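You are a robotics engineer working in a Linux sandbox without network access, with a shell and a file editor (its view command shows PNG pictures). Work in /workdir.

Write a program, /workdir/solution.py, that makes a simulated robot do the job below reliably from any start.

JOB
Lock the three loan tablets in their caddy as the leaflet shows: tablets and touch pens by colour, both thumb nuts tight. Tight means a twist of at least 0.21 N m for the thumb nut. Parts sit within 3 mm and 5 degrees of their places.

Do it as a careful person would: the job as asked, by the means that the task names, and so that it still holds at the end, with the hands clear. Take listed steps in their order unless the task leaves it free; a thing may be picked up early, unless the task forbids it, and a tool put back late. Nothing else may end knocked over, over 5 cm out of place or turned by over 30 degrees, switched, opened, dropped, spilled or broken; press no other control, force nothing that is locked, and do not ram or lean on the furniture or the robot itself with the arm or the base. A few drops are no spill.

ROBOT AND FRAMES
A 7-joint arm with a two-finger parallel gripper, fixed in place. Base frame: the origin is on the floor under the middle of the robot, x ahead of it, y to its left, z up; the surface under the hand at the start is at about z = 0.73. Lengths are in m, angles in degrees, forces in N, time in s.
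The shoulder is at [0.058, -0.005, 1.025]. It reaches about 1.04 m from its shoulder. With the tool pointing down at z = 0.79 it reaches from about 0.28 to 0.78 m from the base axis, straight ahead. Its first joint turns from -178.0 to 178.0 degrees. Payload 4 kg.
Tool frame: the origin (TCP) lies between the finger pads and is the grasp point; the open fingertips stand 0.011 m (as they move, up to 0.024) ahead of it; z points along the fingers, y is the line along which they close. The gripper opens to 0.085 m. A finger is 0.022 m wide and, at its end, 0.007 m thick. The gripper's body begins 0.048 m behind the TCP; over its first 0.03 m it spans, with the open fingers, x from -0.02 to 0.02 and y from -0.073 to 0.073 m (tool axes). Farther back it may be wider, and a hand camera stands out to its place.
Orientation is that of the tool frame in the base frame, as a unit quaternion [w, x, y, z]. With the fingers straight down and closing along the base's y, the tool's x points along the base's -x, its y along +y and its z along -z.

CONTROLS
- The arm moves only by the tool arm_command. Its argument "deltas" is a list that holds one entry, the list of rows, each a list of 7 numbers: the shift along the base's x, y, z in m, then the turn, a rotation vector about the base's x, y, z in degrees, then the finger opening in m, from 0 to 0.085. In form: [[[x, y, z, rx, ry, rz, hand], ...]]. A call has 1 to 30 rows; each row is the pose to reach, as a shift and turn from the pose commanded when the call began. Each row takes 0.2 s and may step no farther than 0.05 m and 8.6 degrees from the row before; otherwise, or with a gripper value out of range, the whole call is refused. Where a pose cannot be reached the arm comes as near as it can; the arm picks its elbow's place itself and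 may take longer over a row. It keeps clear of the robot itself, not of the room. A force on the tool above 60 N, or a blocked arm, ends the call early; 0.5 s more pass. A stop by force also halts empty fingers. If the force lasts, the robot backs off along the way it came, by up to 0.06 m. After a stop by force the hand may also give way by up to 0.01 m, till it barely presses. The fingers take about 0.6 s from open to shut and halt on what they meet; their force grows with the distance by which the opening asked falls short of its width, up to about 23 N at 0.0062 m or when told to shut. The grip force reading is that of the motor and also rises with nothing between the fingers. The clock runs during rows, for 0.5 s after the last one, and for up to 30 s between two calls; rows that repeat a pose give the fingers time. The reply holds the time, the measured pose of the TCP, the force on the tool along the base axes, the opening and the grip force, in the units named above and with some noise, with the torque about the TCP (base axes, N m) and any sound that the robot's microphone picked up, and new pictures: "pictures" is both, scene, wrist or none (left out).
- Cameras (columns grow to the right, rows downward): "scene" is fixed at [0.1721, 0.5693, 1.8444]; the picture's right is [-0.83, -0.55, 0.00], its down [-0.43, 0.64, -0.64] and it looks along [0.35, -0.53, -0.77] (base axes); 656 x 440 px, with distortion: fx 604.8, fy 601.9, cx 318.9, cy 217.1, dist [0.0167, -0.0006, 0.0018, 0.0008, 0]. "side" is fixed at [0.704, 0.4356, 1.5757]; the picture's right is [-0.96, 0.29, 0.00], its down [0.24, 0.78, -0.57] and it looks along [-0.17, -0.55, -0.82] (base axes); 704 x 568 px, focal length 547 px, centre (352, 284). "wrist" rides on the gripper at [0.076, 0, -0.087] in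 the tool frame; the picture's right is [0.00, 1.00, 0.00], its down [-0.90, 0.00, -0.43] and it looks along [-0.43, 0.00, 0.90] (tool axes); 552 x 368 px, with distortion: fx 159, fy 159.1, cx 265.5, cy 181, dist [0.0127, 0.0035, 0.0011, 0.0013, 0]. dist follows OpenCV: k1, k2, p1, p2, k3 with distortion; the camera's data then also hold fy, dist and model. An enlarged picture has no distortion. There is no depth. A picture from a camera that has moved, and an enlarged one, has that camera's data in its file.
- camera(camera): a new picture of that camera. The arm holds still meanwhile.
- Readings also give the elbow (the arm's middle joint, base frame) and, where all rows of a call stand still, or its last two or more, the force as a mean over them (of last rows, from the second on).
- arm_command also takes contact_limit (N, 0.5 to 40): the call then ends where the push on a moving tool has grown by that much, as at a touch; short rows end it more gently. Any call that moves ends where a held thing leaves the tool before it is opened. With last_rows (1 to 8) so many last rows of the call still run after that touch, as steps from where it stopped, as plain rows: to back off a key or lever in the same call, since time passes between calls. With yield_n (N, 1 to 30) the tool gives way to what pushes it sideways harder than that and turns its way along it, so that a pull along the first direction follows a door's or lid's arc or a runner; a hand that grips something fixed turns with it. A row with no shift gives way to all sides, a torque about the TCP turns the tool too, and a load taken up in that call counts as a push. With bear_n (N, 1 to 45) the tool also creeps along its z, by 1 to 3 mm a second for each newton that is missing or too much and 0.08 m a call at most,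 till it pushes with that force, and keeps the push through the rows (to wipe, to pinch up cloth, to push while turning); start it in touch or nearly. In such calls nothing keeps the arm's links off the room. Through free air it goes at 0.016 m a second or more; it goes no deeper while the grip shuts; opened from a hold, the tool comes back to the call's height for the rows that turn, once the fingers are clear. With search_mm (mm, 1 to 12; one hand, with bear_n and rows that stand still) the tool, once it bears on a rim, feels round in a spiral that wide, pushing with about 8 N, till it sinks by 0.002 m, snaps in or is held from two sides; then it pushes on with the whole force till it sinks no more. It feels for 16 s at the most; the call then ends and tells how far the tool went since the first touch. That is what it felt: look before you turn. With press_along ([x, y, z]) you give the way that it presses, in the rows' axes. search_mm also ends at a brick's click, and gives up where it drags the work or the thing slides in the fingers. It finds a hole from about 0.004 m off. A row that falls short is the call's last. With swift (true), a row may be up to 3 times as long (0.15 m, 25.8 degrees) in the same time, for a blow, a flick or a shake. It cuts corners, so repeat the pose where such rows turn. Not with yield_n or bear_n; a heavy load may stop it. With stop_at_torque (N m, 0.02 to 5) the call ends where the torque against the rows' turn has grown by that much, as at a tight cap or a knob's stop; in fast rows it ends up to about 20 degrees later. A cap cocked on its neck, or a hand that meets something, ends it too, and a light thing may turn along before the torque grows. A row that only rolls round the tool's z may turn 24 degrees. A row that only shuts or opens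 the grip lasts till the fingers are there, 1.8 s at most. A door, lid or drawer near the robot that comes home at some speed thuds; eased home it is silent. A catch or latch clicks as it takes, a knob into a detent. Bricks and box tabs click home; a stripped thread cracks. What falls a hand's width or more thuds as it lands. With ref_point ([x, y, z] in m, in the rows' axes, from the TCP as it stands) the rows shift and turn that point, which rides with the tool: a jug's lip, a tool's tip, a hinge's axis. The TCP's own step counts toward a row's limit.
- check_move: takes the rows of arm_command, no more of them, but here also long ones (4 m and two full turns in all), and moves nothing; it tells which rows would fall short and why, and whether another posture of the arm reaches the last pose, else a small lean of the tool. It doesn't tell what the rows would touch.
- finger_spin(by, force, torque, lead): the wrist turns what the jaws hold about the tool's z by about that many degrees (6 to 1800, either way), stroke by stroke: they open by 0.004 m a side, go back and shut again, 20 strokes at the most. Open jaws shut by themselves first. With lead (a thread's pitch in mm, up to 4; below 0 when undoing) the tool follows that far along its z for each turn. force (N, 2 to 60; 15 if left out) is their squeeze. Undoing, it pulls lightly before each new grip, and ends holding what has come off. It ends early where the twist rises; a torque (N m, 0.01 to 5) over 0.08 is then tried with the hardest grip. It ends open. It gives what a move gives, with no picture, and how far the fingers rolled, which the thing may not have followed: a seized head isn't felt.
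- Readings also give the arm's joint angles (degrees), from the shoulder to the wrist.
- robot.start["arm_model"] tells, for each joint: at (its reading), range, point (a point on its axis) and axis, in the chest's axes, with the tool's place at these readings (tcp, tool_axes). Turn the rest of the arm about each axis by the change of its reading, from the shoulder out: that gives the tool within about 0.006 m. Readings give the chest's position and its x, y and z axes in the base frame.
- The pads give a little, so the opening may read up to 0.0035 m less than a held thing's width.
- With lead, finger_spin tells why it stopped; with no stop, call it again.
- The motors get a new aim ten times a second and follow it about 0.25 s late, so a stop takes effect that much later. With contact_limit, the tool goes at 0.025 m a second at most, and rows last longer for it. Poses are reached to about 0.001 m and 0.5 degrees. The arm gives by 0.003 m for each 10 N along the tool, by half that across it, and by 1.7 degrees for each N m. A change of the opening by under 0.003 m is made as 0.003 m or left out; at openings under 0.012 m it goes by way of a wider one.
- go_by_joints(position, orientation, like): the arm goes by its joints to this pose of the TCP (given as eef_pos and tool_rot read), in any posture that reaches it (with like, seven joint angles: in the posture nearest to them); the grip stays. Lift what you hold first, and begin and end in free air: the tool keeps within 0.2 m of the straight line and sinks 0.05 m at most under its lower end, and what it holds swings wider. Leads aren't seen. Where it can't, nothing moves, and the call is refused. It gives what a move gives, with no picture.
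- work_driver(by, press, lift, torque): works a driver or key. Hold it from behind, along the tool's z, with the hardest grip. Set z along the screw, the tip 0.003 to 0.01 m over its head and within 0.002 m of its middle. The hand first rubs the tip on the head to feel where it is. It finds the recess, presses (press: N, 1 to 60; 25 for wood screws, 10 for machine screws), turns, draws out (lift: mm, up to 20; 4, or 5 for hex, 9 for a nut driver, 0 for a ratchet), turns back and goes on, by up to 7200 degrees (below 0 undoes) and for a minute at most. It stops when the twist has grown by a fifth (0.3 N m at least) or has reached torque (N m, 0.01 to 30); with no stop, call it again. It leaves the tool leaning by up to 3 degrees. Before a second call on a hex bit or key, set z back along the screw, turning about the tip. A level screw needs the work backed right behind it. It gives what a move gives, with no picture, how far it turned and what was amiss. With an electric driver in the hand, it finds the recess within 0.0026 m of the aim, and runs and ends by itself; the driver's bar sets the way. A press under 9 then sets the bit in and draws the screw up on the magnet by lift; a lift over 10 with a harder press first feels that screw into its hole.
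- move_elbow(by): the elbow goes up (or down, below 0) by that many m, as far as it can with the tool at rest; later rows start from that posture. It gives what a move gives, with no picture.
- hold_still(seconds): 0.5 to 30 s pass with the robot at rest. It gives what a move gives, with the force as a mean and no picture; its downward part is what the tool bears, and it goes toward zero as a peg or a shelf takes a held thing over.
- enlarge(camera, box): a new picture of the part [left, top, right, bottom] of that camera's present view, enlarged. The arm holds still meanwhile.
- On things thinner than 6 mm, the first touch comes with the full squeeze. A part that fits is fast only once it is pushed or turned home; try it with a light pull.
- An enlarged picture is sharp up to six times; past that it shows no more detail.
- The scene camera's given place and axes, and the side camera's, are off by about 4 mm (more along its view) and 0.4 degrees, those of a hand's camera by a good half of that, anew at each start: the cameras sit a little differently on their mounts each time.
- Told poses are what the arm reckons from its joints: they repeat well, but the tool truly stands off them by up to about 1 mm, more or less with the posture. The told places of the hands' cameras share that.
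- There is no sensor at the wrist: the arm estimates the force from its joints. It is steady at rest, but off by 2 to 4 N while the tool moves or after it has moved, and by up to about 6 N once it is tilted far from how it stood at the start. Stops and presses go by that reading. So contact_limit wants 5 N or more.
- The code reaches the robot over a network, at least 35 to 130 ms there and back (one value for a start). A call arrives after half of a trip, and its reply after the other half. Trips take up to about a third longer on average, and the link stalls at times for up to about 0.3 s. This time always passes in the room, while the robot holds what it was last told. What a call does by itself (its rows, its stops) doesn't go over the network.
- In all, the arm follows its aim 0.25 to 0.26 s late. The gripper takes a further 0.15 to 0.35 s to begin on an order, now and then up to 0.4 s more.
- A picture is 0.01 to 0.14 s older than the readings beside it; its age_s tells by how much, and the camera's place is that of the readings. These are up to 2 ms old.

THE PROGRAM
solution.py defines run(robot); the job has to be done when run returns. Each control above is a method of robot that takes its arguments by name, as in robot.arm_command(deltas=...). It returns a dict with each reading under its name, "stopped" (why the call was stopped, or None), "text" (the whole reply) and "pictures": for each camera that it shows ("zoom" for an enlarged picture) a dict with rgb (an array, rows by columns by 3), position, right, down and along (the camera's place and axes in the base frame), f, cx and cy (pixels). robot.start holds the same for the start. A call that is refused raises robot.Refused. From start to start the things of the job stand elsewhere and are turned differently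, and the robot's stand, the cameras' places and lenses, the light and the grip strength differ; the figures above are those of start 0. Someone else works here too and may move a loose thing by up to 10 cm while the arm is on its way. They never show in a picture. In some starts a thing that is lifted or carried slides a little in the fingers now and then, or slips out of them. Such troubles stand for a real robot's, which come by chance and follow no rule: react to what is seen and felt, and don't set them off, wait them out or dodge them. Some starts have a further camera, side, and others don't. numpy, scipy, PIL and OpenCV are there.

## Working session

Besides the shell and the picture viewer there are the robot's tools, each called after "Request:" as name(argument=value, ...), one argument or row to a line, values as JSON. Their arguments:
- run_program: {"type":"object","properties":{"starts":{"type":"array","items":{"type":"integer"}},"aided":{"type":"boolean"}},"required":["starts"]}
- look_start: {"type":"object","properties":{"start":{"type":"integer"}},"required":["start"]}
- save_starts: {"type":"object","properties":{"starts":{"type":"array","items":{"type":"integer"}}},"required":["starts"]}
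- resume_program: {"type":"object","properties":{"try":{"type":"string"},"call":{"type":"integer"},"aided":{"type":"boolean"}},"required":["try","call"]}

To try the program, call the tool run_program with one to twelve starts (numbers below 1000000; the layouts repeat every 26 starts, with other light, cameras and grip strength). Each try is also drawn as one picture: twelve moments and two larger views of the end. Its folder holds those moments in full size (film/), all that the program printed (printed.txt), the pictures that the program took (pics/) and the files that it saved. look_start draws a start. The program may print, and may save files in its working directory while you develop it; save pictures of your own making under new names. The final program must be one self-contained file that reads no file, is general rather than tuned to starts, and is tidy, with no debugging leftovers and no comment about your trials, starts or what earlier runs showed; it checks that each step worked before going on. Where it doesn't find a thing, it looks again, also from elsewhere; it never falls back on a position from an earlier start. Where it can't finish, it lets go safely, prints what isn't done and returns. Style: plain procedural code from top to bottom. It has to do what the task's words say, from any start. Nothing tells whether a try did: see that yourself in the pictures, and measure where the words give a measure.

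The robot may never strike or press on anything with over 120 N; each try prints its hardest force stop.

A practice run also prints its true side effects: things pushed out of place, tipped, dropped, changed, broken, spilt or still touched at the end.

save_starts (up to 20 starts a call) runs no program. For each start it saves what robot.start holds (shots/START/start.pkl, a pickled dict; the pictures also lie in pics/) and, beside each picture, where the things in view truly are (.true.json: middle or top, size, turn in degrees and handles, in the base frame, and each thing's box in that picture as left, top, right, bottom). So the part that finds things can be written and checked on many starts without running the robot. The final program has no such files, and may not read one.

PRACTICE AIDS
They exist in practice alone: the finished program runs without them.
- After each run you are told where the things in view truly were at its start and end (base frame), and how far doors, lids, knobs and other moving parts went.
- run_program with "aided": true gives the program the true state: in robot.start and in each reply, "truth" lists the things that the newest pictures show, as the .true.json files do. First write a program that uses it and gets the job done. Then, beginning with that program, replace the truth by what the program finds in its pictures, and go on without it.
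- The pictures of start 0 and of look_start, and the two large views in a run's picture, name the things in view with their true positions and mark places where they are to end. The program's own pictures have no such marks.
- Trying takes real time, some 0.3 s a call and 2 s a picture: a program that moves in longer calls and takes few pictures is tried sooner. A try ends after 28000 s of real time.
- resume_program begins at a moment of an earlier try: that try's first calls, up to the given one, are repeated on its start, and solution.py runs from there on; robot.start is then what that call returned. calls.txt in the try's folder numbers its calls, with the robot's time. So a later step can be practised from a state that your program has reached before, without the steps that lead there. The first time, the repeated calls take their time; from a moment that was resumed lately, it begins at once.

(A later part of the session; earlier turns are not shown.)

```bash
cd /workdir; ls; wc -l src/*.py dev.py; cat src/a_head.py src/b_solids.py
```

```text
__pycache__
build.sh
col.py
dev.py
e1.py
e2.py
e3.py
geo1.py
geo2.py
geo3.py
geo4.py
lay.py
lg.sh
lib0.py
lv.py
mk.sh
off.py
pics
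runs
shots
solution.py
src
start0
stn.py
stn2.py
stn_boxes.txt
stop1.py
stop2.py
sub.py
t1.py
t10.py
t11.py
t2.py
t3.py
t4.py
t5.py
t6.py
t7.py
t8.py
t9.py
tb.py
tile.py
tl.py
tplan.py
tri.py
x.py
x005.npy
x009.npy
  130 src/a_head.py
   78 src/b_solids.py
  220 src/c_vision.py
   73 src/d_models.py
  158 src/e_motion.py
  208 src/f_find.py
  254 src/g_steps.py
   44 src/h_run.py
   93 dev.py
 1258 total
"""Locks the three loan tablets in their caddy, in the leaflet's order.

Dividers, tablets, touch pens, sleeves, lock bar, thumb nuts: each part is found with the hand
camera, gripped in a way that keeps the hand clear of its neighbours, lowered into its place by
feel and checked in a picture.  Lengths are in metres, angles in degrees, poses are 4 x 4 matrices.
"""
from functools import lru_cache
from itertools import chain, product
from types import SimpleNamespace as Record

import cv2
import numpy as np
from numpy.linalg import inv, norm
from scipy.optimize import least_squares
from scipy.spatial.transform import Rotation

# The robot.
SHOULDER = np.array([0.06, 0.0, 1.025])
UPPER_ARM, FOREARM, HAND = 0.4208, 0.3143, 0.3095
FINGERTIP = 0.0232                      # how far the nearly shut fingers end ahead of the TCP
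PAD = 0.011                             # half the width of a finger
WIDE = 0.085
# A finger's outline: distance back from its tip, thickness, half width.
FINGER = np.array([[0.000, 0.007, 0.011], [0.010, 0.008, 0.011], [0.013, 0.013, 0.012],
                   [0.034, 0.015, 0.0135], [0.039, 0.023, 0.0195], [0.050, 0.031, 0.0195],
                   [0.088, 0.061, 0.0195], [0.104, 0.061, 0.0195]])

# The table and the caddy.  The caddy's frame lies in the middle of its slots, on its top face,
# with x along the slots, away from the pen holes.
TABLE = 0.730
BASE_HEIGHT = 0.026
SLOT_DEPTH = 0.020
COLOUR_ROWS = {"pink": 0.04, "teal": 0.0, "yellow": -0.04}
DIVIDER_ROWS = (-0.06, 0.06, -0.02, 0.02)
PEN_HOLES = -0.128
POST_ROWS = (-0.088, 0.088)
POST_SHOULDER, POST_TOP = 0.084, 0.143
PITCH = 0.00125
CLEAR = TABLE + BASE_HEIGHT + POST_TOP + 0.022      # whatever is above this height passes over everything

# The rack.  Its frame lies on the table under the middle tablet, with y towards the dividers.
RACK_FLOOR = 0.004
DRAW_OUT = 0.035                        # a part that has risen this far is out of its slot
RACK_TABLETS = (0.0325, 0.0, -0.0325)
RACK_DIVIDERS = (0.1457, 0.1187, 0.0917, 0.0647)
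RACK_PENS = ((0.025, 0.2045), (0.065, 0.2045), (0.105, 0.2045))

# The parts.  A part's frame lies in the middle of its underside.  Each kind has its size, the turns
# at which it can be gripped, the finger opening to take it with, how deep and how far off its middle
# it may be gripped (best first), and how far it goes down after meeting its slot or post.
ANY_TURN = tuple(range(0, 360, 15))
DIVIDER = Record(name="divider", size=(0.160, 0.004, 0.085), corner=0.013, turns=(0, 180), opening=0.012,
                 depths=(0.026, 0.018, 0.013, 0.009), offsets=(0, -0.006, -0.012, -0.018), leans=(0, -7, 7, -14, 14, -18, 18), entry=SLOT_DEPTH)
TABLET = Record(name="tablet", size=(0.213, 0.007, 0.138), corner=0.011, turns=(0, 180), opening=0.016,
                depths=(0.030, 0.024, 0.018), offsets=(0,), leans=(0,), entry=SLOT_DEPTH)
PEN = Record(name="touch pen", size=(0.009, 0.009, 0.110), turns=ANY_TURN, opening=0.017,
             depths=(0.028, 0.020, 0.014, 0.010), offsets=(0, -0.004), leans=(0,), entry=SLOT_DEPTH)
SLEEVE = Record(name="sleeve", size=(0.018, 0.018, 0.036), turns=ANY_TURN, opening=0.028,
                depths=(0.022, 0.015, 0.010), offsets=(0, -0.004, -0.008), leans=(0,), entry=0.059)
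BAR = Record(name="lock bar", size=(0.204, 0.024, 0.012), turns=(0, 180), opening=0.034,
             depths=(0.0095,), offsets=(0, -0.01, 0.01, -0.02, 0.02, -0.03, 0.03), leans=(0, -4, 4, -8, 8), entry=0.023)
NUT = Record(name="thumb nut", size=(0.030, 0.030, 0.014), turns=ANY_TURN, opening=0.040,
             depths=(0.0115,), offsets=(0,), leans=(0,), entry=0.011)

# Weights on the logarithms of red, green and blue whose sum is higher inside an edge than outside it.
# Those of the colours add up to nought, so that shadows make no edge.
TONES = {"dark": (-0.33, -0.34, -0.33), "light": (0.33, 0.34, 0.33), "pink": (0.5, -1.0, 0.5),
         "teal": (-1.0, 0.6, 0.4), "yellow": (0.3, 0.7, -1.0), "red": (1.0, -0.7, -0.3),
         "wood": (1.0, 0.0, -1.0), "grey": (-1.0, 0.0, 1.0)}

# What the program knows about the robot and the room; run() fills it.
world = Record()


class Setback(Exception):
    """A step did not work out; the message says what was seen or felt."""


# ------------------------------------------------------------------------------------------- poses

def pose(x=0.0, y=0.0, z=0.0, yaw=0.0, pitch=0.0, roll=0.0):
    angles = np.radians([yaw, pitch, roll])
    (sy, sp, sr), (cy, cp, cr) = np.sin(angles).tolist(), np.cos(angles).tolist()
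    return np.array([[cy * cp, cy * sp * sr - sy * cr, cy * sp * cr + sy * sr, x],
                     [sy * cp, sy * sp * sr + cy * cr, sy * sp * cr - cy * sr, y],
                     [-sp, cp * sr, cp * cr, z],
                     [0, 0, 0, 1]])


def apply(frame, points):
    return np.asarray(points) @ frame[:3, :3].T + frame[:3, 3]


def shifted(frame, shift):
    moved = frame.copy()
    moved[:3, 3] += shift
    return moved


def raised(frame, height):
    return shifted(frame, [0, 0, height])


def wrap(angle):
    return (angle + 180) % 360 - 180


def heading(frame):
    """The turn of a frame about the vertical; for the tool, the side on which its camera is."""
    side = frame[:2, 1] * np.sign(frame[2, 2])
    return np.degrees(np.arctan2(-side[0], side[1]))


def bearing(point):
    return np.degrees(np.arctan2(point[1] - SHOULDER[1], point[0] - SHOULDER[0]))


def radius(point):
    return norm(point[:2] - SHOULDER[:2])


def direction(angle):
    return np.array([np.cos(np.radians(angle)), np.sin(np.radians(angle)), 0.0])


def tool_down(yaw, tilt=0.0, lean=0.0):
    """The tool pointing down, tilted to point towards its camera's side and leaned across its jaws."""
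    return pose(yaw=yaw, roll=lean) @ pose(pitch=-tilt, roll=180)


# ------------------------------------------------------------------------------------------ solids
# A solid is (frame, low corners, high corners): one or more boxes in one frame.

def gripper_boxes(opening, with_camera=True):
    """The gripper in the tool's frame, its fingers cut into slices."""
    tip = FINGERTIP - 1.7 * opening ** 2
    boxes = [(-0.02, -0.043, -0.08, 0.02, 0.043, -0.062), (-0.038, -0.045, -0.2, 0.038, 0.045, -0.08)]
    if with_camera:
        boxes.append((0.03, -0.03, -0.13, 0.1, 0.03, -0.075))
    for back in np.arange(0, FINGER[-1, 0], 0.004):
        thickness, half = (np.interp(back, FINGER[:, 0], FINGER[:, column]) for column in (1, 2))
        inner = opening / 2 * np.interp(back, (0.05, 0.09), (1, 0.3))
        boxes += [(-half, inner, tip - back - 0.004, half, inner + thickness, tip - back),
                  (-half, -inner - thickness, tip - back - 0.004, half, -inner, tip - back)]
    return np.array(boxes)[:, :3], np.array(boxes)[:, 3:]


@lru_cache
def gripper_points(opening):
    low, high = gripper_boxes(opening)
    shares = np.array([(x, y, 1) for x, y in product(np.linspace(0, 1, 3), np.linspace(0, 1, 7))])
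    return (low[:, None] + shares * (high - low)[:, None]).reshape(-1, 3)


def block(frame, size):
    return frame, np.array(size) * [-0.5, -0.5, 0], np.array(size) * [0.5, 0.5, 1]


def corners(frame, size):
    return apply(frame, np.array(list(product((-0.5, 0.5), (-0.5, 0.5), (0, 1)))) * size)


def furniture():
    """The rack, the pen holder, the shelf behind them and the two leaning leaflets."""
    if world.rack is None:
        return []
    return [(world.rack, [-0.117, -0.051, 0], [0.117, 0.157, 0.024]),
            (world.rack, [0.005, 0.19, 0], [0.125, 0.22, 0.03]),
            (world.rack, [0.175, -1, 0], [0.45, 0.09, 0.08]),
            (world.rack @ pose(0.18, 0, 0.08, pitch=25), [0, -1, 0], [0.15, 0.045, 0.36]),
            (world.rack @ pose(pitch=25), [0, 0.285, 0], [0.2, 0.7, 0.36])]


def caddy(base):
    """The base with its posts."""
    solids = [block(base @ pose(-0.014, 0, -BASE_HEIGHT), (0.264, 0.208, BASE_HEIGHT))]
    for row in POST_ROWS:
        solids += [block(base @ pose(0, row), (0.015, 0.015, POST_SHOULDER)), block(base @ pose(0, row), (0.008, 0.008, POST_TOP))]
    return solids


def place_of(part):
    return world.base @ part.seat if part.seated else part.pose


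def surroundings(but=None):
    """Everything known to stand in the room, except one part."""
    known = [part for part in world.parts if part is not but and part is not world.held and place_of(part) is not None]
    return furniture() + ([] if world.base is None else caddy(world.base)) + [block(place_of(part), part.kind.size) for part in known]


def blockers(view, but=None):
    """Everything that may hide something from the hand camera."""
    held = [] if world.held is None else [block(view.tool @ inv(world.hold), world.held.kind.size)]
    return [*surroundings(but), *held, (view.tool, *gripper_boxes(world.gap, with_camera=False))]


def clearance(points, solids):
    """The least distance from the points to the solids."""
    least = np.inf
    for frame, low, high in solids:
        local = frame[:3, :3].T @ (points - frame[:3, 3]).T
        outside = np.maximum(np.maximum(np.array(low)[:, None] - local, local - np.array(high)[:, None]), 0)
        least = min(least, (outside * outside).sum(0).min())
    return np.sqrt(least)
```

```bash
cd /workdir; cat src/c_vision.py src/d_models.py
```

```text
# ---------------------------------------------------------------------------------------- pictures

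# Where the hand camera sits on the tool by design; its axes are right, down and along.
CAMERA_MOUNT = pose(0.0757, 0, -0.0871, pitch=-25.47) @ pose(yaw=90)


def told_camera(picture):
    frame = np.eye(4)
    axes = np.array([picture["right"], picture["down"], picture["along"]]).T
    frame[:3, :3] = Rotation.from_matrix(axes).as_matrix()
    frame[:3, 3] = picture["position"]
    return frame


def lens_of(picture):
    return np.array([[picture["f"], 0, picture["cx"]], [0, picture.get("fy", picture["f"]), picture["cy"]], [0, 0, 1]])


def as_view(picture):
    """A picture in linear light, with its lens and the pose of the tool that took it."""
    tool = shifted(told_camera(picture) @ inv(CAMERA_MOUNT), -world.camera_bias)
    light = (np.asarray(picture["rgb"], np.float32) / 255) ** 2.2
    return Record(light=cv2.GaussianBlur(light, (0, 0), 0.8), lens=lens_of(picture), tool=tool)


def seen_from(view, frame):
    """The place of a view's camera in a frame."""
    return (inv(frame) @ view.tool @ world.eye)[:3, 3]


def project(view, points, eye=None):
    local = apply(inv(view.tool @ (world.eye if eye is None else eye)), points) @ view.lens.T
    return local[:, :2] / np.maximum(local[:, 2:], 1e-3)


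def enlarged_view(box):
    return as_view(world.robot.enlarge(camera="wrist", box=[int(value) for value in box])["pictures"]["zoom"])


def take_view(points, margin=0.012):
    """An enlarged picture of the hand camera that shows these points and a margin around them."""
    size = np.array(world.picture_size)
    around = np.vstack([np.atleast_2d(points) + margin * direction(angle) for angle in (0, 90, 180, 270)])
    pixels = np.clip(project(Record(tool=world.tool, lens=world.lens), around), 0, size)
    low, high = pixels.min(0), pixels.max(0)
    half = size / 2 * np.clip(((high - low) / size).max(), 1 / 6, 0.9)
    middle = np.clip((low + high) / 2, half + 1, size - half - 1)
    return enlarged_view((*(middle - half), *(middle + half)))


def colour_maps(view):
    """For each colour of the job, how much each pixel looks like it; "dark" is a log brightness."""
    red, green, blue = np.log(view.light + 0.002).transpose(2, 0, 1)
    warm, cool = red - green, blue - green
    maps = {"pink": np.minimum(np.minimum(warm - 0.55, 1.7 - warm), cool + 0.02), "teal": -0.5 - warm,
            "yellow": np.minimum(-1.3 - cool, warm - 0.12), "red": np.minimum(warm - 1.4, 0.2 - cool)}
    maps = {name: np.clip(0.5 + value / 0.2, 0, 1) for name, value in maps.items()}
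    maps["dark"] = -np.maximum(np.maximum(red, green), blue) / 1.5
    return maps


def colour_share(view, colour, points):
    columns, rows = project(view, points).astype(np.float32).T[:, None]
    return float(cv2.remap(colour_maps(view)[colour], columns, rows, cv2.INTER_LINEAR).mean())


def spot(view, patches, yaws, least):
    """Rough poses on the table, best first, of a thing made of patches that stand out in colour.

    A patch is (its possible colours, its middle on the thing, its length, its width)."""
    step, maps = 0.002, colour_maps(view)
    camera = view.tool @ world.eye
    height, width = view.light.shape[:2]
    rays = np.array([[column, row, 1] for column in (0, width) for row in (0, height)]) @ (camera[:3, :3] @ inv(view.lens)).T
    corners = camera[:3, 3] + rays * ((TABLE - camera[2, 3]) / np.minimum(rays[:, 2], -0.3))[:, None]
    middle = corners.mean(0)
    half = int(min(norm(corners - middle, axis=1).max(), 0.5) / step)
    found = []
    for yaw in yaws:
        grid = pose(*middle[:2], world.table, yaw) @ pose(-half * step, -half * step)
        score = np.inf
        for colours, place, length, breadth in patches:
            plane = (inv(camera) @ grid @ pose(*place))[:3, [0, 1, 3]] * [step, step, 1]
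            boxes = [tuple(2 * int((side + more) / step / 2) + 1 for side in (length, breadth))
                     for more in (-0.002, 0.002, 0.012)]
            best = -np.inf
            for colour in colours:
                top = cv2.warpPerspective(maps[colour], view.lens @ plane, (2 * half, 2 * half),
                                          flags=cv2.INTER_LINEAR | cv2.WARP_INVERSE_MAP, borderMode=cv2.BORDER_REPLICATE)
                core, inner, outer = (cv2.boxFilter(top, -1, box, normalize=False) for box in boxes)
                areas = np.prod(boxes, axis=1)
                best = np.maximum(best, core / areas[0] - (outer - inner) / (areas[2] - areas[1]))
            score = np.minimum(score, best).astype(np.float32)
        peaks = (score > least) & (score == cv2.dilate(score, np.ones((11, 11))))
        found += [(score[row, column], grid @ pose(column * step, row * step)) for row, column in np.argwhere(peaks)]
    poses = []
    for _, frame in sorted(found, key=lambda item: -item[0]):
        if all(norm(frame[:3, 3] - other[:3, 3]) > 0.02 or abs(wrap(heading(frame) - heading(other))) > 30 for other in poses):
            poses.append(frame)
    return poses


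# ------------------------------------------------------------------------------------ edge fitting
# An outline is an array with one row for each point of an edge: the point, the edge's direction,
# the direction out of the shape, and the tone.

def line(start, end, tone, spacing=0.004):
    """A level edge with its shape on the left."""
    start, end = np.array(start, float), np.array(end, float)
    along = (end - start) / norm(end - start)
    count = max(3, int(norm(end - start) / spacing))
    return np.array([[*(start + (end - start) * (index + 0.5) / count), *along, along[1], -along[0], 0, *TONES[tone]]
                     for index in range(count)])


def strip(x, y, z, length, width, tone, corner=0.002):
    """The four edges of a level rectangle, short of its corners."""
    ahead, side, end = length / 2, width / 2, max(0.2 * width, width / 2 - corner)
    return np.vstack([line((x - ahead + corner, y - side, z), (x + ahead - corner, y - side, z), tone),
                      line((x + ahead - corner, y + side, z), (x - ahead + corner, y + side, z), tone),
                      line((x + ahead, y - end, z), (x + ahead, y + end, z), tone),
                      line((x - ahead, y + end, z), (x - ahead, y - end, z), tone)])


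def circle(x, y, z, diameter, tone):
    return np.array([[*([x, y, z] + direction(angle) * diameter / 2), *direction(angle + 90), *direction(angle), *TONES[tone]]
                     for angle in range(0, 360, 10)])


def placed(frame, outline):
    turn = frame[:3, :3].T
    return np.hstack([apply(frame, outline[:, :3]), outline[:, 3:6] @ turn, outline[:, 6:9] @ turn, outline[:, 9:]])


def in_sight(view, points, solids):
    """Which of the points lie in the picture with none of the solids before them."""
    pixels = project(view, points)
    seen = ((pixels > 4) & (pixels < np.array(view.light.shape[1::-1]) - 5)).all(1)
    for frame, low, high in solids:
        origin = seen_from(view, frame)
        rays = (apply(inv(frame), points) - origin + 1e-9)[:, None]
        first, second = (np.atleast_2d(low) - origin) / rays, (np.atleast_2d(high) - origin) / rays
        enter, leave = np.minimum(first, second).max(2), np.maximum(first, second).min(2)
        seen &= ~((enter < leave) & (enter > 0) & (enter < 0.985)).any(1)
    return seen


def find_edges(view, outline, frame, reach):
    """For the points of an outline, the clearest edge of their tone within reach, where there is one."""
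    points, along, out = np.hsplit(placed(frame, outline)[:, :9], 3)
    pixels = project(view, points)
    along, out = (project(view, points + 1e-4 * way) - pixels for way in (along, out))
    across = along[:, ::-1] * [1, -1] / norm(along, axis=1)[:, None]
    scale = (across * out).sum(1) / 1e-4
    across, scale = across * np.sign(scale)[:, None], np.maximum(abs(scale), 200)
    rows = np.arange(len(points))

    def sides(offsets):
        """The colours just inside and just outside of each offset."""
        samples = [cv2.remap(view.light, (pixels[:, None] + (offsets + shift)[..., None] * across[:, None]).astype(np.float32),
                             None, cv2.INTER_CUBIC, borderMode=cv2.BORDER_REPLICATE) for shift in (-0.9, -0.4, 0.4, 0.9)]
        return np.maximum(samples[0] + samples[1], 0) / 2, np.maximum(samples[2] + samples[3], 0) / 2

    # The edge is picked by its tone, and then pinned down where the light changes fastest.
    offsets = np.linspace(-1, 1, 41) * (reach * scale[:, None] + 1.5)
    inside, outside = sides(offsets)
    contrast = (np.log((inside + 0.01) / (outside + 0.01)) * outline[:, None, 9:]).sum(2)
    peak = contrast.argmax(1)
    clear = (contrast[rows, peak] > 0.035) & (peak > 0) & (peak < 40)
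    offsets = offsets[rows, peak][:, None] + np.linspace(-2, 2, 41)
    inside, outside = sides(offsets)
    step = ((inside - outside) * (inside - outside)[:, 20:21]).sum(2)
    offset = offsets[rows, step.argmax(1)]
    return Record(view=view, points=outline[clear, :3], pixels=(pixels + offset[:, None] * across)[clear],
                  across=(across / scale[:, None])[clear])


def misfit(edges, frame, eye=None):
    """How far, in the room, each point lies beside the edge that was found for it."""
    return ((project(edges.view, apply(frame, edges.points), eye) - edges.pixels) * edges.across).sum(1)


def nudge(change):
    return pose(*change[:3], yaw=change[5], pitch=change[4], roll=change[3])


def solve(misfits, spread, reach):
    """The change of parameters, each likely within its spread, that brings most misfits to nought."""
    spread = np.array(spread, float)
    free = np.flatnonzero(spread)

    def change(values):
        return np.bincount(free, values, len(spread)) * spread

    def residuals(values):
        errors = misfits(change(values)) / (reach / 4)
        return np.concatenate([np.sign(errors) * np.sqrt(np.log1p(errors ** 2)), values])

    return change(least_squares(residuals, np.zeros(len(free)), max_nfev=15).x)


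def fit(view, outline, frame, spread, solids=(), reach=0.004):
    """Moves a pose until its outline lies on the picture's edges.

    The spread tells how far the pose may be off along and about its own axes.  The result tells the
    share of the visible outline that fits, and the support: the share of the whole outline."""
    for scope in np.minimum(reach, (reach, max(reach / 2, 0.002), 0.0015, 0.0008)):
        visible = outline[in_sight(view, apply(frame, outline[:, :3]), solids)]
        if len(visible) < max(10, 0.12 * len(outline)):
            return Record(pose=frame, share=0.0, support=0.0, edges=None)
        edges = find_edges(view, visible, frame, scope)
        frame = frame @ nudge(solve(lambda change: misfit(edges, frame @ nudge(change)), spread, scope))
    count = (abs(misfit(edges, frame)) < np.maximum(0.0005, 0.7 * norm(edges.across, axis=1))).sum()
    return Record(pose=frame, share=count / len(visible), support=count / len(outline), edges=edges)


def best_fit(fits):
    return max(fits, key=lambda found: found.support, default=Record(pose=None, share=0.0, support=0.0))


# ----------------------------------------------------------------------------- what things look like

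BASE_PATCHES = [((colour,), (PEN_HOLES, row, BASE_HEIGHT), 0.024, 0.024) for colour, row in COLOUR_ROWS.items()]
RACK_PATCHES = [(tuple(COLOUR_ROWS), (0, row, RACK_FLOOR + TABLET.size[2]), *TABLET.size[:2]) for row in RACK_TABLETS]
LOOSE_PATCHES = {SLEEVE.name: [(("dark",), (0, 0, SLEEVE.size[2]), 0.016, 0.016)],
                 BAR.name: [(("red",), (0, 0, BAR.size[2]), *BAR.size[:2])],
                 NUT.name: [(("yellow",), (0, 0, NUT.size[2]), 0.028, 0.028)]}


def base_outline():
    """The base's rim, its coloured rings and those of its slots and holes that are still empty."""
    outlines = [strip(-0.014, 0, 0, 0.264, 0.208, "grey")]
    outlines += [circle(PEN_HOLES, row, 0, 0.024, colour) for colour, row in COLOUR_ROWS.items()]
    for part in world.parts:
        x, y = part.seat[:2, 3]
        if part.kind is PEN and not part.seated:
            outlines.append(circle(x, y, 0, 0.010, "dark"))
        elif part.kind in (DIVIDER, TABLET) and not part.seated:
            play = 0.0007 if part.kind is DIVIDER else 0.0016
            outlines.append(strip(x, y, 0, part.kind.size[0] + play, part.kind.size[1] + play, "dark"))
    return np.vstack(outlines)


def plate_outline(kind, tone, camera):
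    """The top edge of an upright plate, with those rounded ends that stand out against the ground."""
    (length, width, height), corner = kind.size, kind.corner
    top = strip(0, 0, height, length - 2 * corner, width, tone)
    outlines = [top[abs(top[:, 3]) > 0.5]]
    for end in (-1, 1):
        aside, above = length / 2 - corner - end * camera[0], camera[2] - height + corner
        slant = np.arctan2(aside, above) + np.arcsin(corner / np.hypot(aside, above))
        if slant > -0.02:
            x, z = end * (length / 2 - corner + corner * np.cos(slant)), height - corner + corner * np.sin(slant)
            outlines.append(line((x, -0.3 * end * width, z), (x, 0.3 * end * width, z), tone, width / 20))
    return np.vstack(outlines)


def part_outline(kind, colour, camera):
    """The upper edges of a part, for a camera at this place in the part's frame."""
    length, width, height = kind.size
    if kind in (DIVIDER, TABLET):
        return plate_outline(kind, colour or "light", camera)
    if kind is PEN:
        rim, bores = circle(0, 0, height - 0.0008, width, colour), []
    elif kind is SLEEVE:
        rim, bores = circle(0, 0, height, width, "dark"), [circle(0, 0, height, 0.0087, "dark")]
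    elif kind is NUT:
        rim, bores = circle(0, 0, height, 0.0295, "yellow"), [circle(0, 0, height, 0.0085, "dark")]
    else:
        rim, bores = strip(0, 0, height, length, width, "red"), [circle(row, 0, height, 0.009, "dark") for row in POST_ROWS]
    sight = camera - rim[:, :3]
    return np.vstack([rim[(sight * rim[:, 6:9]).sum(1) < 0.02 * sight[:, 2]], *bores])


def rack_outline(camera):
    """The rack's rim and the top edges of the dividers in it."""
    frames = [pose(0, row, RACK_FLOOR) for row in RACK_DIVIDERS]
    tops = [placed(frame, part_outline(DIVIDER, None, apply(inv(frame), camera))) for frame in frames]
    return np.vstack([strip(0, 0.053, 0.024, 0.234, 0.208, "wood"), *tops])


def finger_outline():
    """The grey flanks of the shut fingers and the dark seam between them, in the tool's frame."""
    rear, tip, inner, outer = -0.0139, 0.0207, 0.0008, 0.00565
    lines = [line((tip, -0.0005, 0), (tip, 0.0005, 0), "dark", 0.00016)]
    for side in (-1, 1):
        for start, end, spacing in (((rear + 0.001, inner), (tip - 0.002, inner), 0.002),
                                    ((rear + 0.02, outer), (rear + 0.001, outer), 0.002),
                                    ((rear, 0.005), (rear, 0.0015), 0.0006)):
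            lines.append(line(*[(x, side * y, 0) for x, y in (start, end)[::side]], "light", spacing))
    return placed(pose(PAD, pitch=-90), np.vstack(lines))
```

```bash
cd /workdir; cat src/e_motion.py src/f_find.py
```

```text
# ------------------------------------------------------------------------------------------ moving

def posture(tool):
    """The joint angles for a pose of the tool with the elbow on top, or None if it is out of easy reach."""
    wrist = apply(tool, (0, 0, -HAND))
    span = norm(wrist - SHOULDER)
    if not 0.26 < span < 0.725:
        return None
    rise = np.arcsin((wrist[2] - SHOULDER[2]) / span) + np.arccos((UPPER_ARM ** 2 + span ** 2 - FOREARM ** 2) / (2 * UPPER_ARM * span))
    shoulder = 90 - np.degrees(rise)
    elbow = np.degrees(np.arccos((span ** 2 - UPPER_ARM ** 2 - FOREARM ** 2) / (2 * UPPER_ARM * FOREARM)))
    hand = pose(yaw=bearing(wrist), pitch=shoulder + elbow).T @ tool
    swivel, bend, roll = np.degrees([np.arctan2(-hand[1, 2], hand[0, 2]), np.arccos(hand[2, 2]), np.arctan2(hand[2, 1], hand[2, 0])])
    if abs(swivel) > 90:
        swivel, bend, roll = wrap(swivel + 180), -bend, wrap(roll + 180)
    if not -50 < bend < 110 or abs(roll) > 170:
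        return None
    return [bearing(wrist), shoulder, 0.0, elbow, swivel, bend, roll]


def body(kind=None, hold=None):
    """Points of the gripper and of a part in it, by default the one that it holds, in the tool's frame."""
    if kind is None and world.held is None:
        return gripper_points(world.opening)
    if kind is None:
        kind, hold = world.held.kind, world.hold
    return np.vstack([gripper_points(kind.opening), corners(inv(hold), kind.size)])


def lifted(tool, points):
    """The pose raised until the points pass over everything, leaned towards the robot if its reach asks for it."""
    placed_points = apply(tool, points)
    foot = placed_points[placed_points[:, 2] < placed_points[:, 2].min() + 0.001].mean(0)
    pivot = pose(*foot, bearing(foot))
    for lean in range(0, 31, 3):
        leaned = pivot @ pose(pitch=-lean) @ inv(pivot) @ tool
        leaned = raised(leaned, max(0, CLEAR - apply(leaned, points)[:, 2].min()))
        if posture(leaned) is not None:
            return leaned
    return raised(tool, max(0, CLEAR - foot[2]))


def room(tool):
    """How far, up to 0.02, the gripper keeps from the furniture in a pose; below nought if out of reach."""
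    return -1.0 if posture(tool) is None else min(0.02, clearance(apply(tool, body()), furniture()))


def note(reply):
    """Keeps the readings of a reply."""
    world.tool = pose(*reply["eef_pos"])
    world.tool[:3, :3] = Rotation.from_quat(np.roll(reply["tool_rot"], -1)).as_matrix()
    world.gap, world.joints = reply["finger_gap"], reply["joint angles"]
    return reply


def turn_between(start, end):
    return Rotation.from_matrix(end[:3, :3] @ start[:3, :3].T).as_rotvec(degrees=True)


def blend(start, end, share):
    frame = shifted(start, share * (end - start)[:3, 3])
    frame[:3, :3] = Rotation.from_rotvec(share * turn_between(start, end), degrees=True).as_matrix() @ start[:3, :3]
    return frame


def send(poses, **options):
    """One call of the arm through these poses; tells why it was stopped, if it was."""
    rows = [[*(frame - world.aim)[:3, 3], *turn_between(world.aim, frame), world.opening] for frame in poses]
    reply = note(world.robot.arm_command(deltas=[np.array(rows).tolist()], **options))
    world.aim = world.tool if reply["stopped"] or "bear_n" in options else blend(poses[-1], world.tool, 0.5)
    return reply["stopped"]


def glide(path, step, **options):
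    """Takes the tool along a path, given as a function from 0 to 1, starting and ending softly."""
    samples = [path(share) for share in np.linspace(0, 1, 13)]
    rows = 1.6 * 12 * max(max(norm((end - start)[:3, 3]) / step, norm(turn_between(start, end)) / 7.5)
                          for start, end in zip(samples, samples[1:]))
    calls = int(rows / 28) + 1
    shares = (1 - np.cos(np.linspace(0, np.pi, int(rows / calls) + 3)[1:])) / 2
    for call in range(calls):
        stopped = send([path((call + share) / calls) for share in (*shares, 1)], **options)
        if stopped:
            return stopped
    return None


def arc(start, end, inward=0.0):
    """The path between two poses round the robot, with the wrist turning the way that it can."""
    ends = [np.array([bearing(frame[:3, 3]), radius(frame[:3, 3]), frame[2, 3], wrap(heading(frame) - bearing(frame[:3, 3]))])
            for frame in (start, end)]
    attitudes = [pose(yaw=-heading(frame)) @ shifted(frame, -frame[:3, 3]) for frame in (start, end)]

    def path(share):
        angle, distance, height, turn = ends[0] + share * (ends[1] - ends[0])
        place = SHOULDER + (distance - inward * np.sin(np.pi * share)) * direction(angle)
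        return pose(*place[:2], height, angle + turn) @ blend(*attitudes, share)

    return path


def move(target, step=0.03, inward=0.0, **options):
    """Moves through free air."""
    stopped = glide(arc(world.aim, target, inward), step, **options)
    if stopped:
        raise Setback(f"the arm was stopped on its way ({stopped})")
    if norm((world.tool - target)[:3, 3]) > 0.005 or norm(turn_between(world.tool, target)) > 3:
        raise Setback("the arm fell short of its pose")


def travel(target):
    """Goes up, across above everything and down to a pose."""
    start, end = lifted(world.aim, body()), lifted(target, body())
    if start[2, 3] > world.aim[2, 3] + 0.002:
        move(start)
    inward = max((0, 0.04, 0.08, -0.04, 0.14),
                 key=lambda bulge: min(room(arc(start, end, bulge)(share)) for share in np.linspace(0.1, 0.9, 9)))
    move(end, inward=inward)
    if end[2, 3] > target[2, 3] + 0.0005:
        move(target, 0.02)


def set_fingers(opening):
    world.opening = opening
    return send([world.aim] * 3)


def high_pose(angle, distance=0.42, tilt=25):
    return pose(*(SHOULDER + distance * direction(angle))[:2], 1.17) @ tool_down(angle, tilt)


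def straighten_arm():
    """Brings the empty hand high up, with the elbow on top and the wrist in the middle of its range."""
    move(raised(world.aim, np.clip(1.1 - world.aim[2, 3], 0, CLEAR + 0.06 - apply(world.aim, body())[:, 2].min()).clip(0)))
    target = high_pose(bearing(world.tool[:3, 3]), tilt=10)
    orientation = np.roll(Rotation.from_matrix(target[:3, :3]).as_quat(), 1)
    note(world.robot.go_by_joints(position=target[:3, 3].tolist(), orientation=orientation.tolist(), like=posture(target)))
    world.aim = world.tool


def look_at(point, yaw=None, tilt=10, height=1.06):
    """Takes the camera as nearly over a point as the arm can."""
    angle = bearing(point)
    turn = 0 if yaw is None else wrap(2 * (yaw - angle)) / 2
    if world.held is None:
        world.opening, tilts = WIDE, (tilt, -10, 0, 20, 30, 40)
    else:
        tilts = (np.degrees(np.arcsin(world.hold[2, 0])),)
    choices = product((0, 0.03, 0.06, 0.1, 0.15, 0.2, -0.04, -0.08, -0.14), tilts, (1, 0.5, 0))
    for back, slope, share in sorted(choices, key=lambda choice: 900 * abs(choice[0]) + abs(choice[1] - tilt) - choice[2] * abs(turn)):
        camera = pose(*(point - back * direction(angle))[:2], height)
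        tool = camera @ tool_down(angle + share * turn, slope) @ pose(*-CAMERA_MOUNT[:3, 3])
        tool = raised(tool, max(0, CLEAR - apply(tool, body())[:, 2].min()))
        if room(tool) >= 0.02:
            return travel(tool)
    raise Setback("the camera cannot be brought over the place")


# ----------------------------------------------------------------------------------- finding things

def survey(near):
    """Views over the table from high up, beginning on the side of a point."""
    stations = [(angle, 0.42, 25, (127, 30, 403, 214)) for angle in (0, -40, 40, -75, 75)]
    stations += [(angle, 0.33, 5, (127, 30, 403, 214)) for angle in (0, -50, 50)]
    stations += [(angle, 0.6, 30, (127, 50, 403, 234)) for angle in (-15, 15, -45, 45, -70, 70)]
    for angle, distance, tilt, box in sorted(stations, key=lambda station: abs(station[0] - bearing(near)) + 700 * abs(station[1] - 0.42)):
        if world.held is None:
            world.opening = WIDE
        tool = lifted(high_pose(angle, distance, tilt), body())
        if room(tool) >= 0.02:
            travel(tool)
            world.views.append(enlarged_view(box))
            yield world.views[-1]


def base_view(base):
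    return take_view(corners(base @ pose(-0.014), (0.264, 0.208, 0)))


def fit_base(view, base, reach, spread=(0.005, 0.005, 0.0005, 0, 0, 2)):
    known, world.base = world.base, base
    found = fit(view, base_outline(), base, spread, blockers(view), reach)
    world.base = known
    return found


def spot_base(view):
    """The best fit of the base among the places where its three rings show in a row."""
    rings = np.vstack([circle(PEN_HOLES, row, 0, 0.024, colour) for colour, row in COLOUR_ROWS.items()])
    rough = [fit(view, rings, raised(frame, BASE_HEIGHT) @ pose(), (0.01, 0.01, 0, 0, 0, 5), reach=0.006).pose
             for frame in spot(view, BASE_PATCHES, range(0, 360, 5), 0.3)[:3]]
    return best_fit(fit_base(view, frame @ pose(PEN_HOLES, yaw=yaw) @ pose(-PEN_HOLES), 0.005, (0.005, 0.005, 0.003, 0, 0, 2))
                    for frame in rough for yaw in (0, -2, 2))


def track_base(reach=0.004):
    """Takes the base's pose from a new picture; tells whether it was still about where it was thought."""
    found = fit_base(base_view(world.base), world.base, reach)
    if found.share > 0.5:
        world.base = found.pose
        world.base[2, 3] = world.table + BASE_HEIGHT
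    return found.share > 0.5


def find_base():
    near, world.base = np.array([0.5, -0.1, TABLE]) if world.base is None else world.base[:3, 3], None
    for view in survey(near):
        found = spot_base(view)
        if found.share > 0.35:
            world.base = found.pose
            look_at(world.base[:3, 3], heading(world.base))
            if track_base(0.006):
                return
            world.base = None
    raise Setback("the caddy's base was not found")


def fit_fingers():
    set_fingers(0.0)
    view = take_view(apply(world.tool, finger_outline()[:, :3]))
    spread = (0.003, 0.003, 0.003, 0.5, 0.5, 0.5)
    return best_fit(fit(view, finger_outline(), view.tool @ pose(x, y), spread, reach=0.003)
                    for x, y in product((0, -0.004, 0.004), (0, -0.003, 0.003)))


def calibrate():
    """Finds how the hand camera truly sits, from pictures of the base from all sides and of the fingers."""
    sights = []
    for turn, tilt in ((0, 10), (70, 5), (0, 35), (-70, 5)):
        middle = apply(world.base, (-0.014, 0, 0))
        look_at(middle, bearing(middle) + turn, tilt)
        view = base_view(world.base)
        sights.append(best_fit(fit_base(view, world.base @ pose(x, y), 0.005, (0.005, 0.005, 0.005, 0.5, 0.5, 1))
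                               for x, y in ((0, 0), (0.004, 0), (-0.004, 0), (0, 0.004), (0, -0.004))))
        if sights[-1].share < 0.6:
            raise Setback("the base is no longer where it was")
    fingers = fit_fingers()
    if fingers.share < 0.7:
        raise Setback("the fingers were not made out")
    base = pose(*world.base[:2, 3], TABLE + BASE_HEIGHT, heading(world.base))

    def eye(change):
        return CAMERA_MOUNT @ nudge(change[6:12]) @ np.diag([1, 1, 1 + change[12], 1])

    def misfits(change):
        slack = change[13:].reshape(-1, 6)      # the arm stands a little off each told pose
        return np.concatenate([2 * misfit(fingers.edges, fingers.edges.view.tool, eye(change))]
                              + [misfit(sight.edges, base @ nudge(change), nudge(off) @ eye(change)) / 3
                                 for sight, off in zip(sights, slack)])

    spread = [0.01, 0.01, 0.0008, 0, 0, 2, 0.0022, 0.0022, 0.004, 0.25, 0.25, 0.25, 0.007]
    change = solve(misfits, spread + len(sights) * [0.0004, 0.0004, 0.0004, 0.08, 0.08, 0.08], 0.02 / 25)
    world.eye, world.base = eye(change), base @ nudge(change)
    world.table = world.base[2, 3] - BASE_HEIGHT


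def fit_part(view, kind, colour, frame, solids, reach=0.004):
    spread = (0.004, 0.004, 0, 0, 0, 0 if kind.turns is ANY_TURN else 2)
    for scope in (reach, 0.002):
        found = fit(view, part_outline(kind, colour, seen_from(view, frame)), frame, spread, solids, scope)
        frame = found.pose
    return found


def top_of(kind, frame):
    return corners(frame, kind.size)[1::2]


def colour_at(view, points):
    shares = {colour: colour_share(view, colour, points) for colour in COLOUR_ROWS}
    return max(shares, key=shares.get) if max(shares.values()) > 0.5 else None


def fit_rack(view, frames):
    return best_fit(fit(view, rack_outline(seen_from(view, frame)), frame, (0.01, 0.01, 0, 0, 0, 3), reach=0.007) for frame in frames)


def spot_rack(view):
    """The pose of the rack if it shows at a place where three coloured tablets stand side by side."""
    for frame in spot(view, RACK_PATCHES, range(0, 180, 4), 0.25)[:8]:
        outward = frame @ pose(yaw=0 if abs(wrap(heading(frame) - bearing(frame[:3, 3]))) < 90 else 180)
        found = fit_rack(view, [outward @ pose(x) for x in (0, -0.012, 0.012, -0.024, 0.024)])
        if found.support > 0.35:
            return found.pose
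    return None


def stock_rack(view):
    """Tells the dividers, tablets and pens in the rack apart; false if some are not there."""
    for part, row in zip(parts_of(DIVIDER), RACK_DIVIDERS):
        part.pose = world.rack @ pose(0, row, RACK_FLOOR)
    places = [(TABLET, (0, row)) for row in RACK_TABLETS] + [(PEN, place) for place in RACK_PENS]
    for kind, place in places:
        frame = world.rack @ pose(*place, RACK_FLOOR)
        length, width, height = kind.size
        colour = colour_at(view, apply(frame, [(x * length, 0, height - 0.002) for x in (-0.2, 0, 0.2)]))
        if kind is TABLET and colour_at(view, apply(frame, [(x, width / 2, height - 0.02) for x in (-0.04, 0, 0.04)])) != colour:
            frame = frame @ pose(yaw=180)       # the screen is on a tablet's -y side
        for part in parts_of(kind):
            if part.colour == colour:
                part.pose = frame
    return all(part.pose is not None for part in parts_of(TABLET) + parts_of(PEN))


def find_rack():
    for view in chain(world.views[::-1], survey(np.array([0.5, 0.1, TABLE]))):
        rough = spot_rack(view)
        if rough is not None:
            look_at(apply(rough, (0, 0.1, 0)), heading(rough), height=1.1)
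            view = take_view(corners(rough @ pose(0, 0.08), (0.24, 0.27, 0.138)))
            found = fit_rack(view, [rough @ pose(x, y) for x, y in product(np.linspace(-0.03, 0.03, 7), (0, -0.008, 0.008))])
            if found.support > 0.45:
                world.rack = found.pose
                if stock_rack(view):
                    return
                world.rack = None
    raise Setback("the rack with the tablets was not found")


def spot_loose(view, part):
    """Fits of a loose part wherever its colour and size show, best first, leaving out the known things."""
    kind = part.kind
    taken = surroundings(part)
    fits = []
    for frame in spot(view, LOOSE_PATCHES[kind.name], range(0, 180, 4) if kind is BAR else (0,), 0.3)[:30]:
        if clearance(apply(frame, [(0, 0, kind.size[2] / 2)]), taken) > 0.004 and radius(frame[:3, 3]) < 0.95:
            fits.append(fit_part(view, kind, None, frame, [], 0.008 if kind is BAR else 0.005))
    return sorted(fits, key=lambda found: -found.share)


def look_for(part, frame):
    """The pose of a part that is thought to be near the fingers, or None if it is not there."""
    view = take_view(top_of(part.kind, frame))
    found = fit_part(view, part.kind, part.colour, frame, blockers(view, part), 0.003)
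    return found.pose if found.share >= 0.55 else None


def inspect(part, frame):
    """Looks down on the place where a part is thought to be; its pose, or None if it is not there."""
    look_at(frame[:3, 3], None if part.kind.turns is ANY_TURN else heading(frame))
    view = take_view(top_of(part.kind, frame), 0.02)
    found = fit_part(view, part.kind, part.colour, frame, blockers(view, part))
    if found.share < 0.65 and part.kind.name in LOOSE_PATCHES and not part.seated:
        found = best_fit(spot_loose(view, part))
    return found.pose if found.share >= 0.65 else None


def locate(part):
    """Makes sure where a part stands, searching the table for it if need be."""
    last, part.pose = part.pose, None
    if last is not None:
        part.pose = inspect(part, last)
    if part.pose is None and part.kind.name in LOOSE_PATCHES:
        tried = []
        for view in chain(world.views[::-1] if last is None else [], survey((world.rack if last is None else last)[:3, 3])):
            for found in spot_loose(view, part)[:3]:
                if found.share > 0.5 and all(norm(found.pose[:3, 3] - place) > 0.015 for place in tried):
                    tried.append(found.pose[:3, 3])
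                    part.pose = inspect(part, found.pose)
                    if part.pose is not None:
                        return
    if part.pose is None:
        part.pose = last
        raise Setback("it was not found")
```

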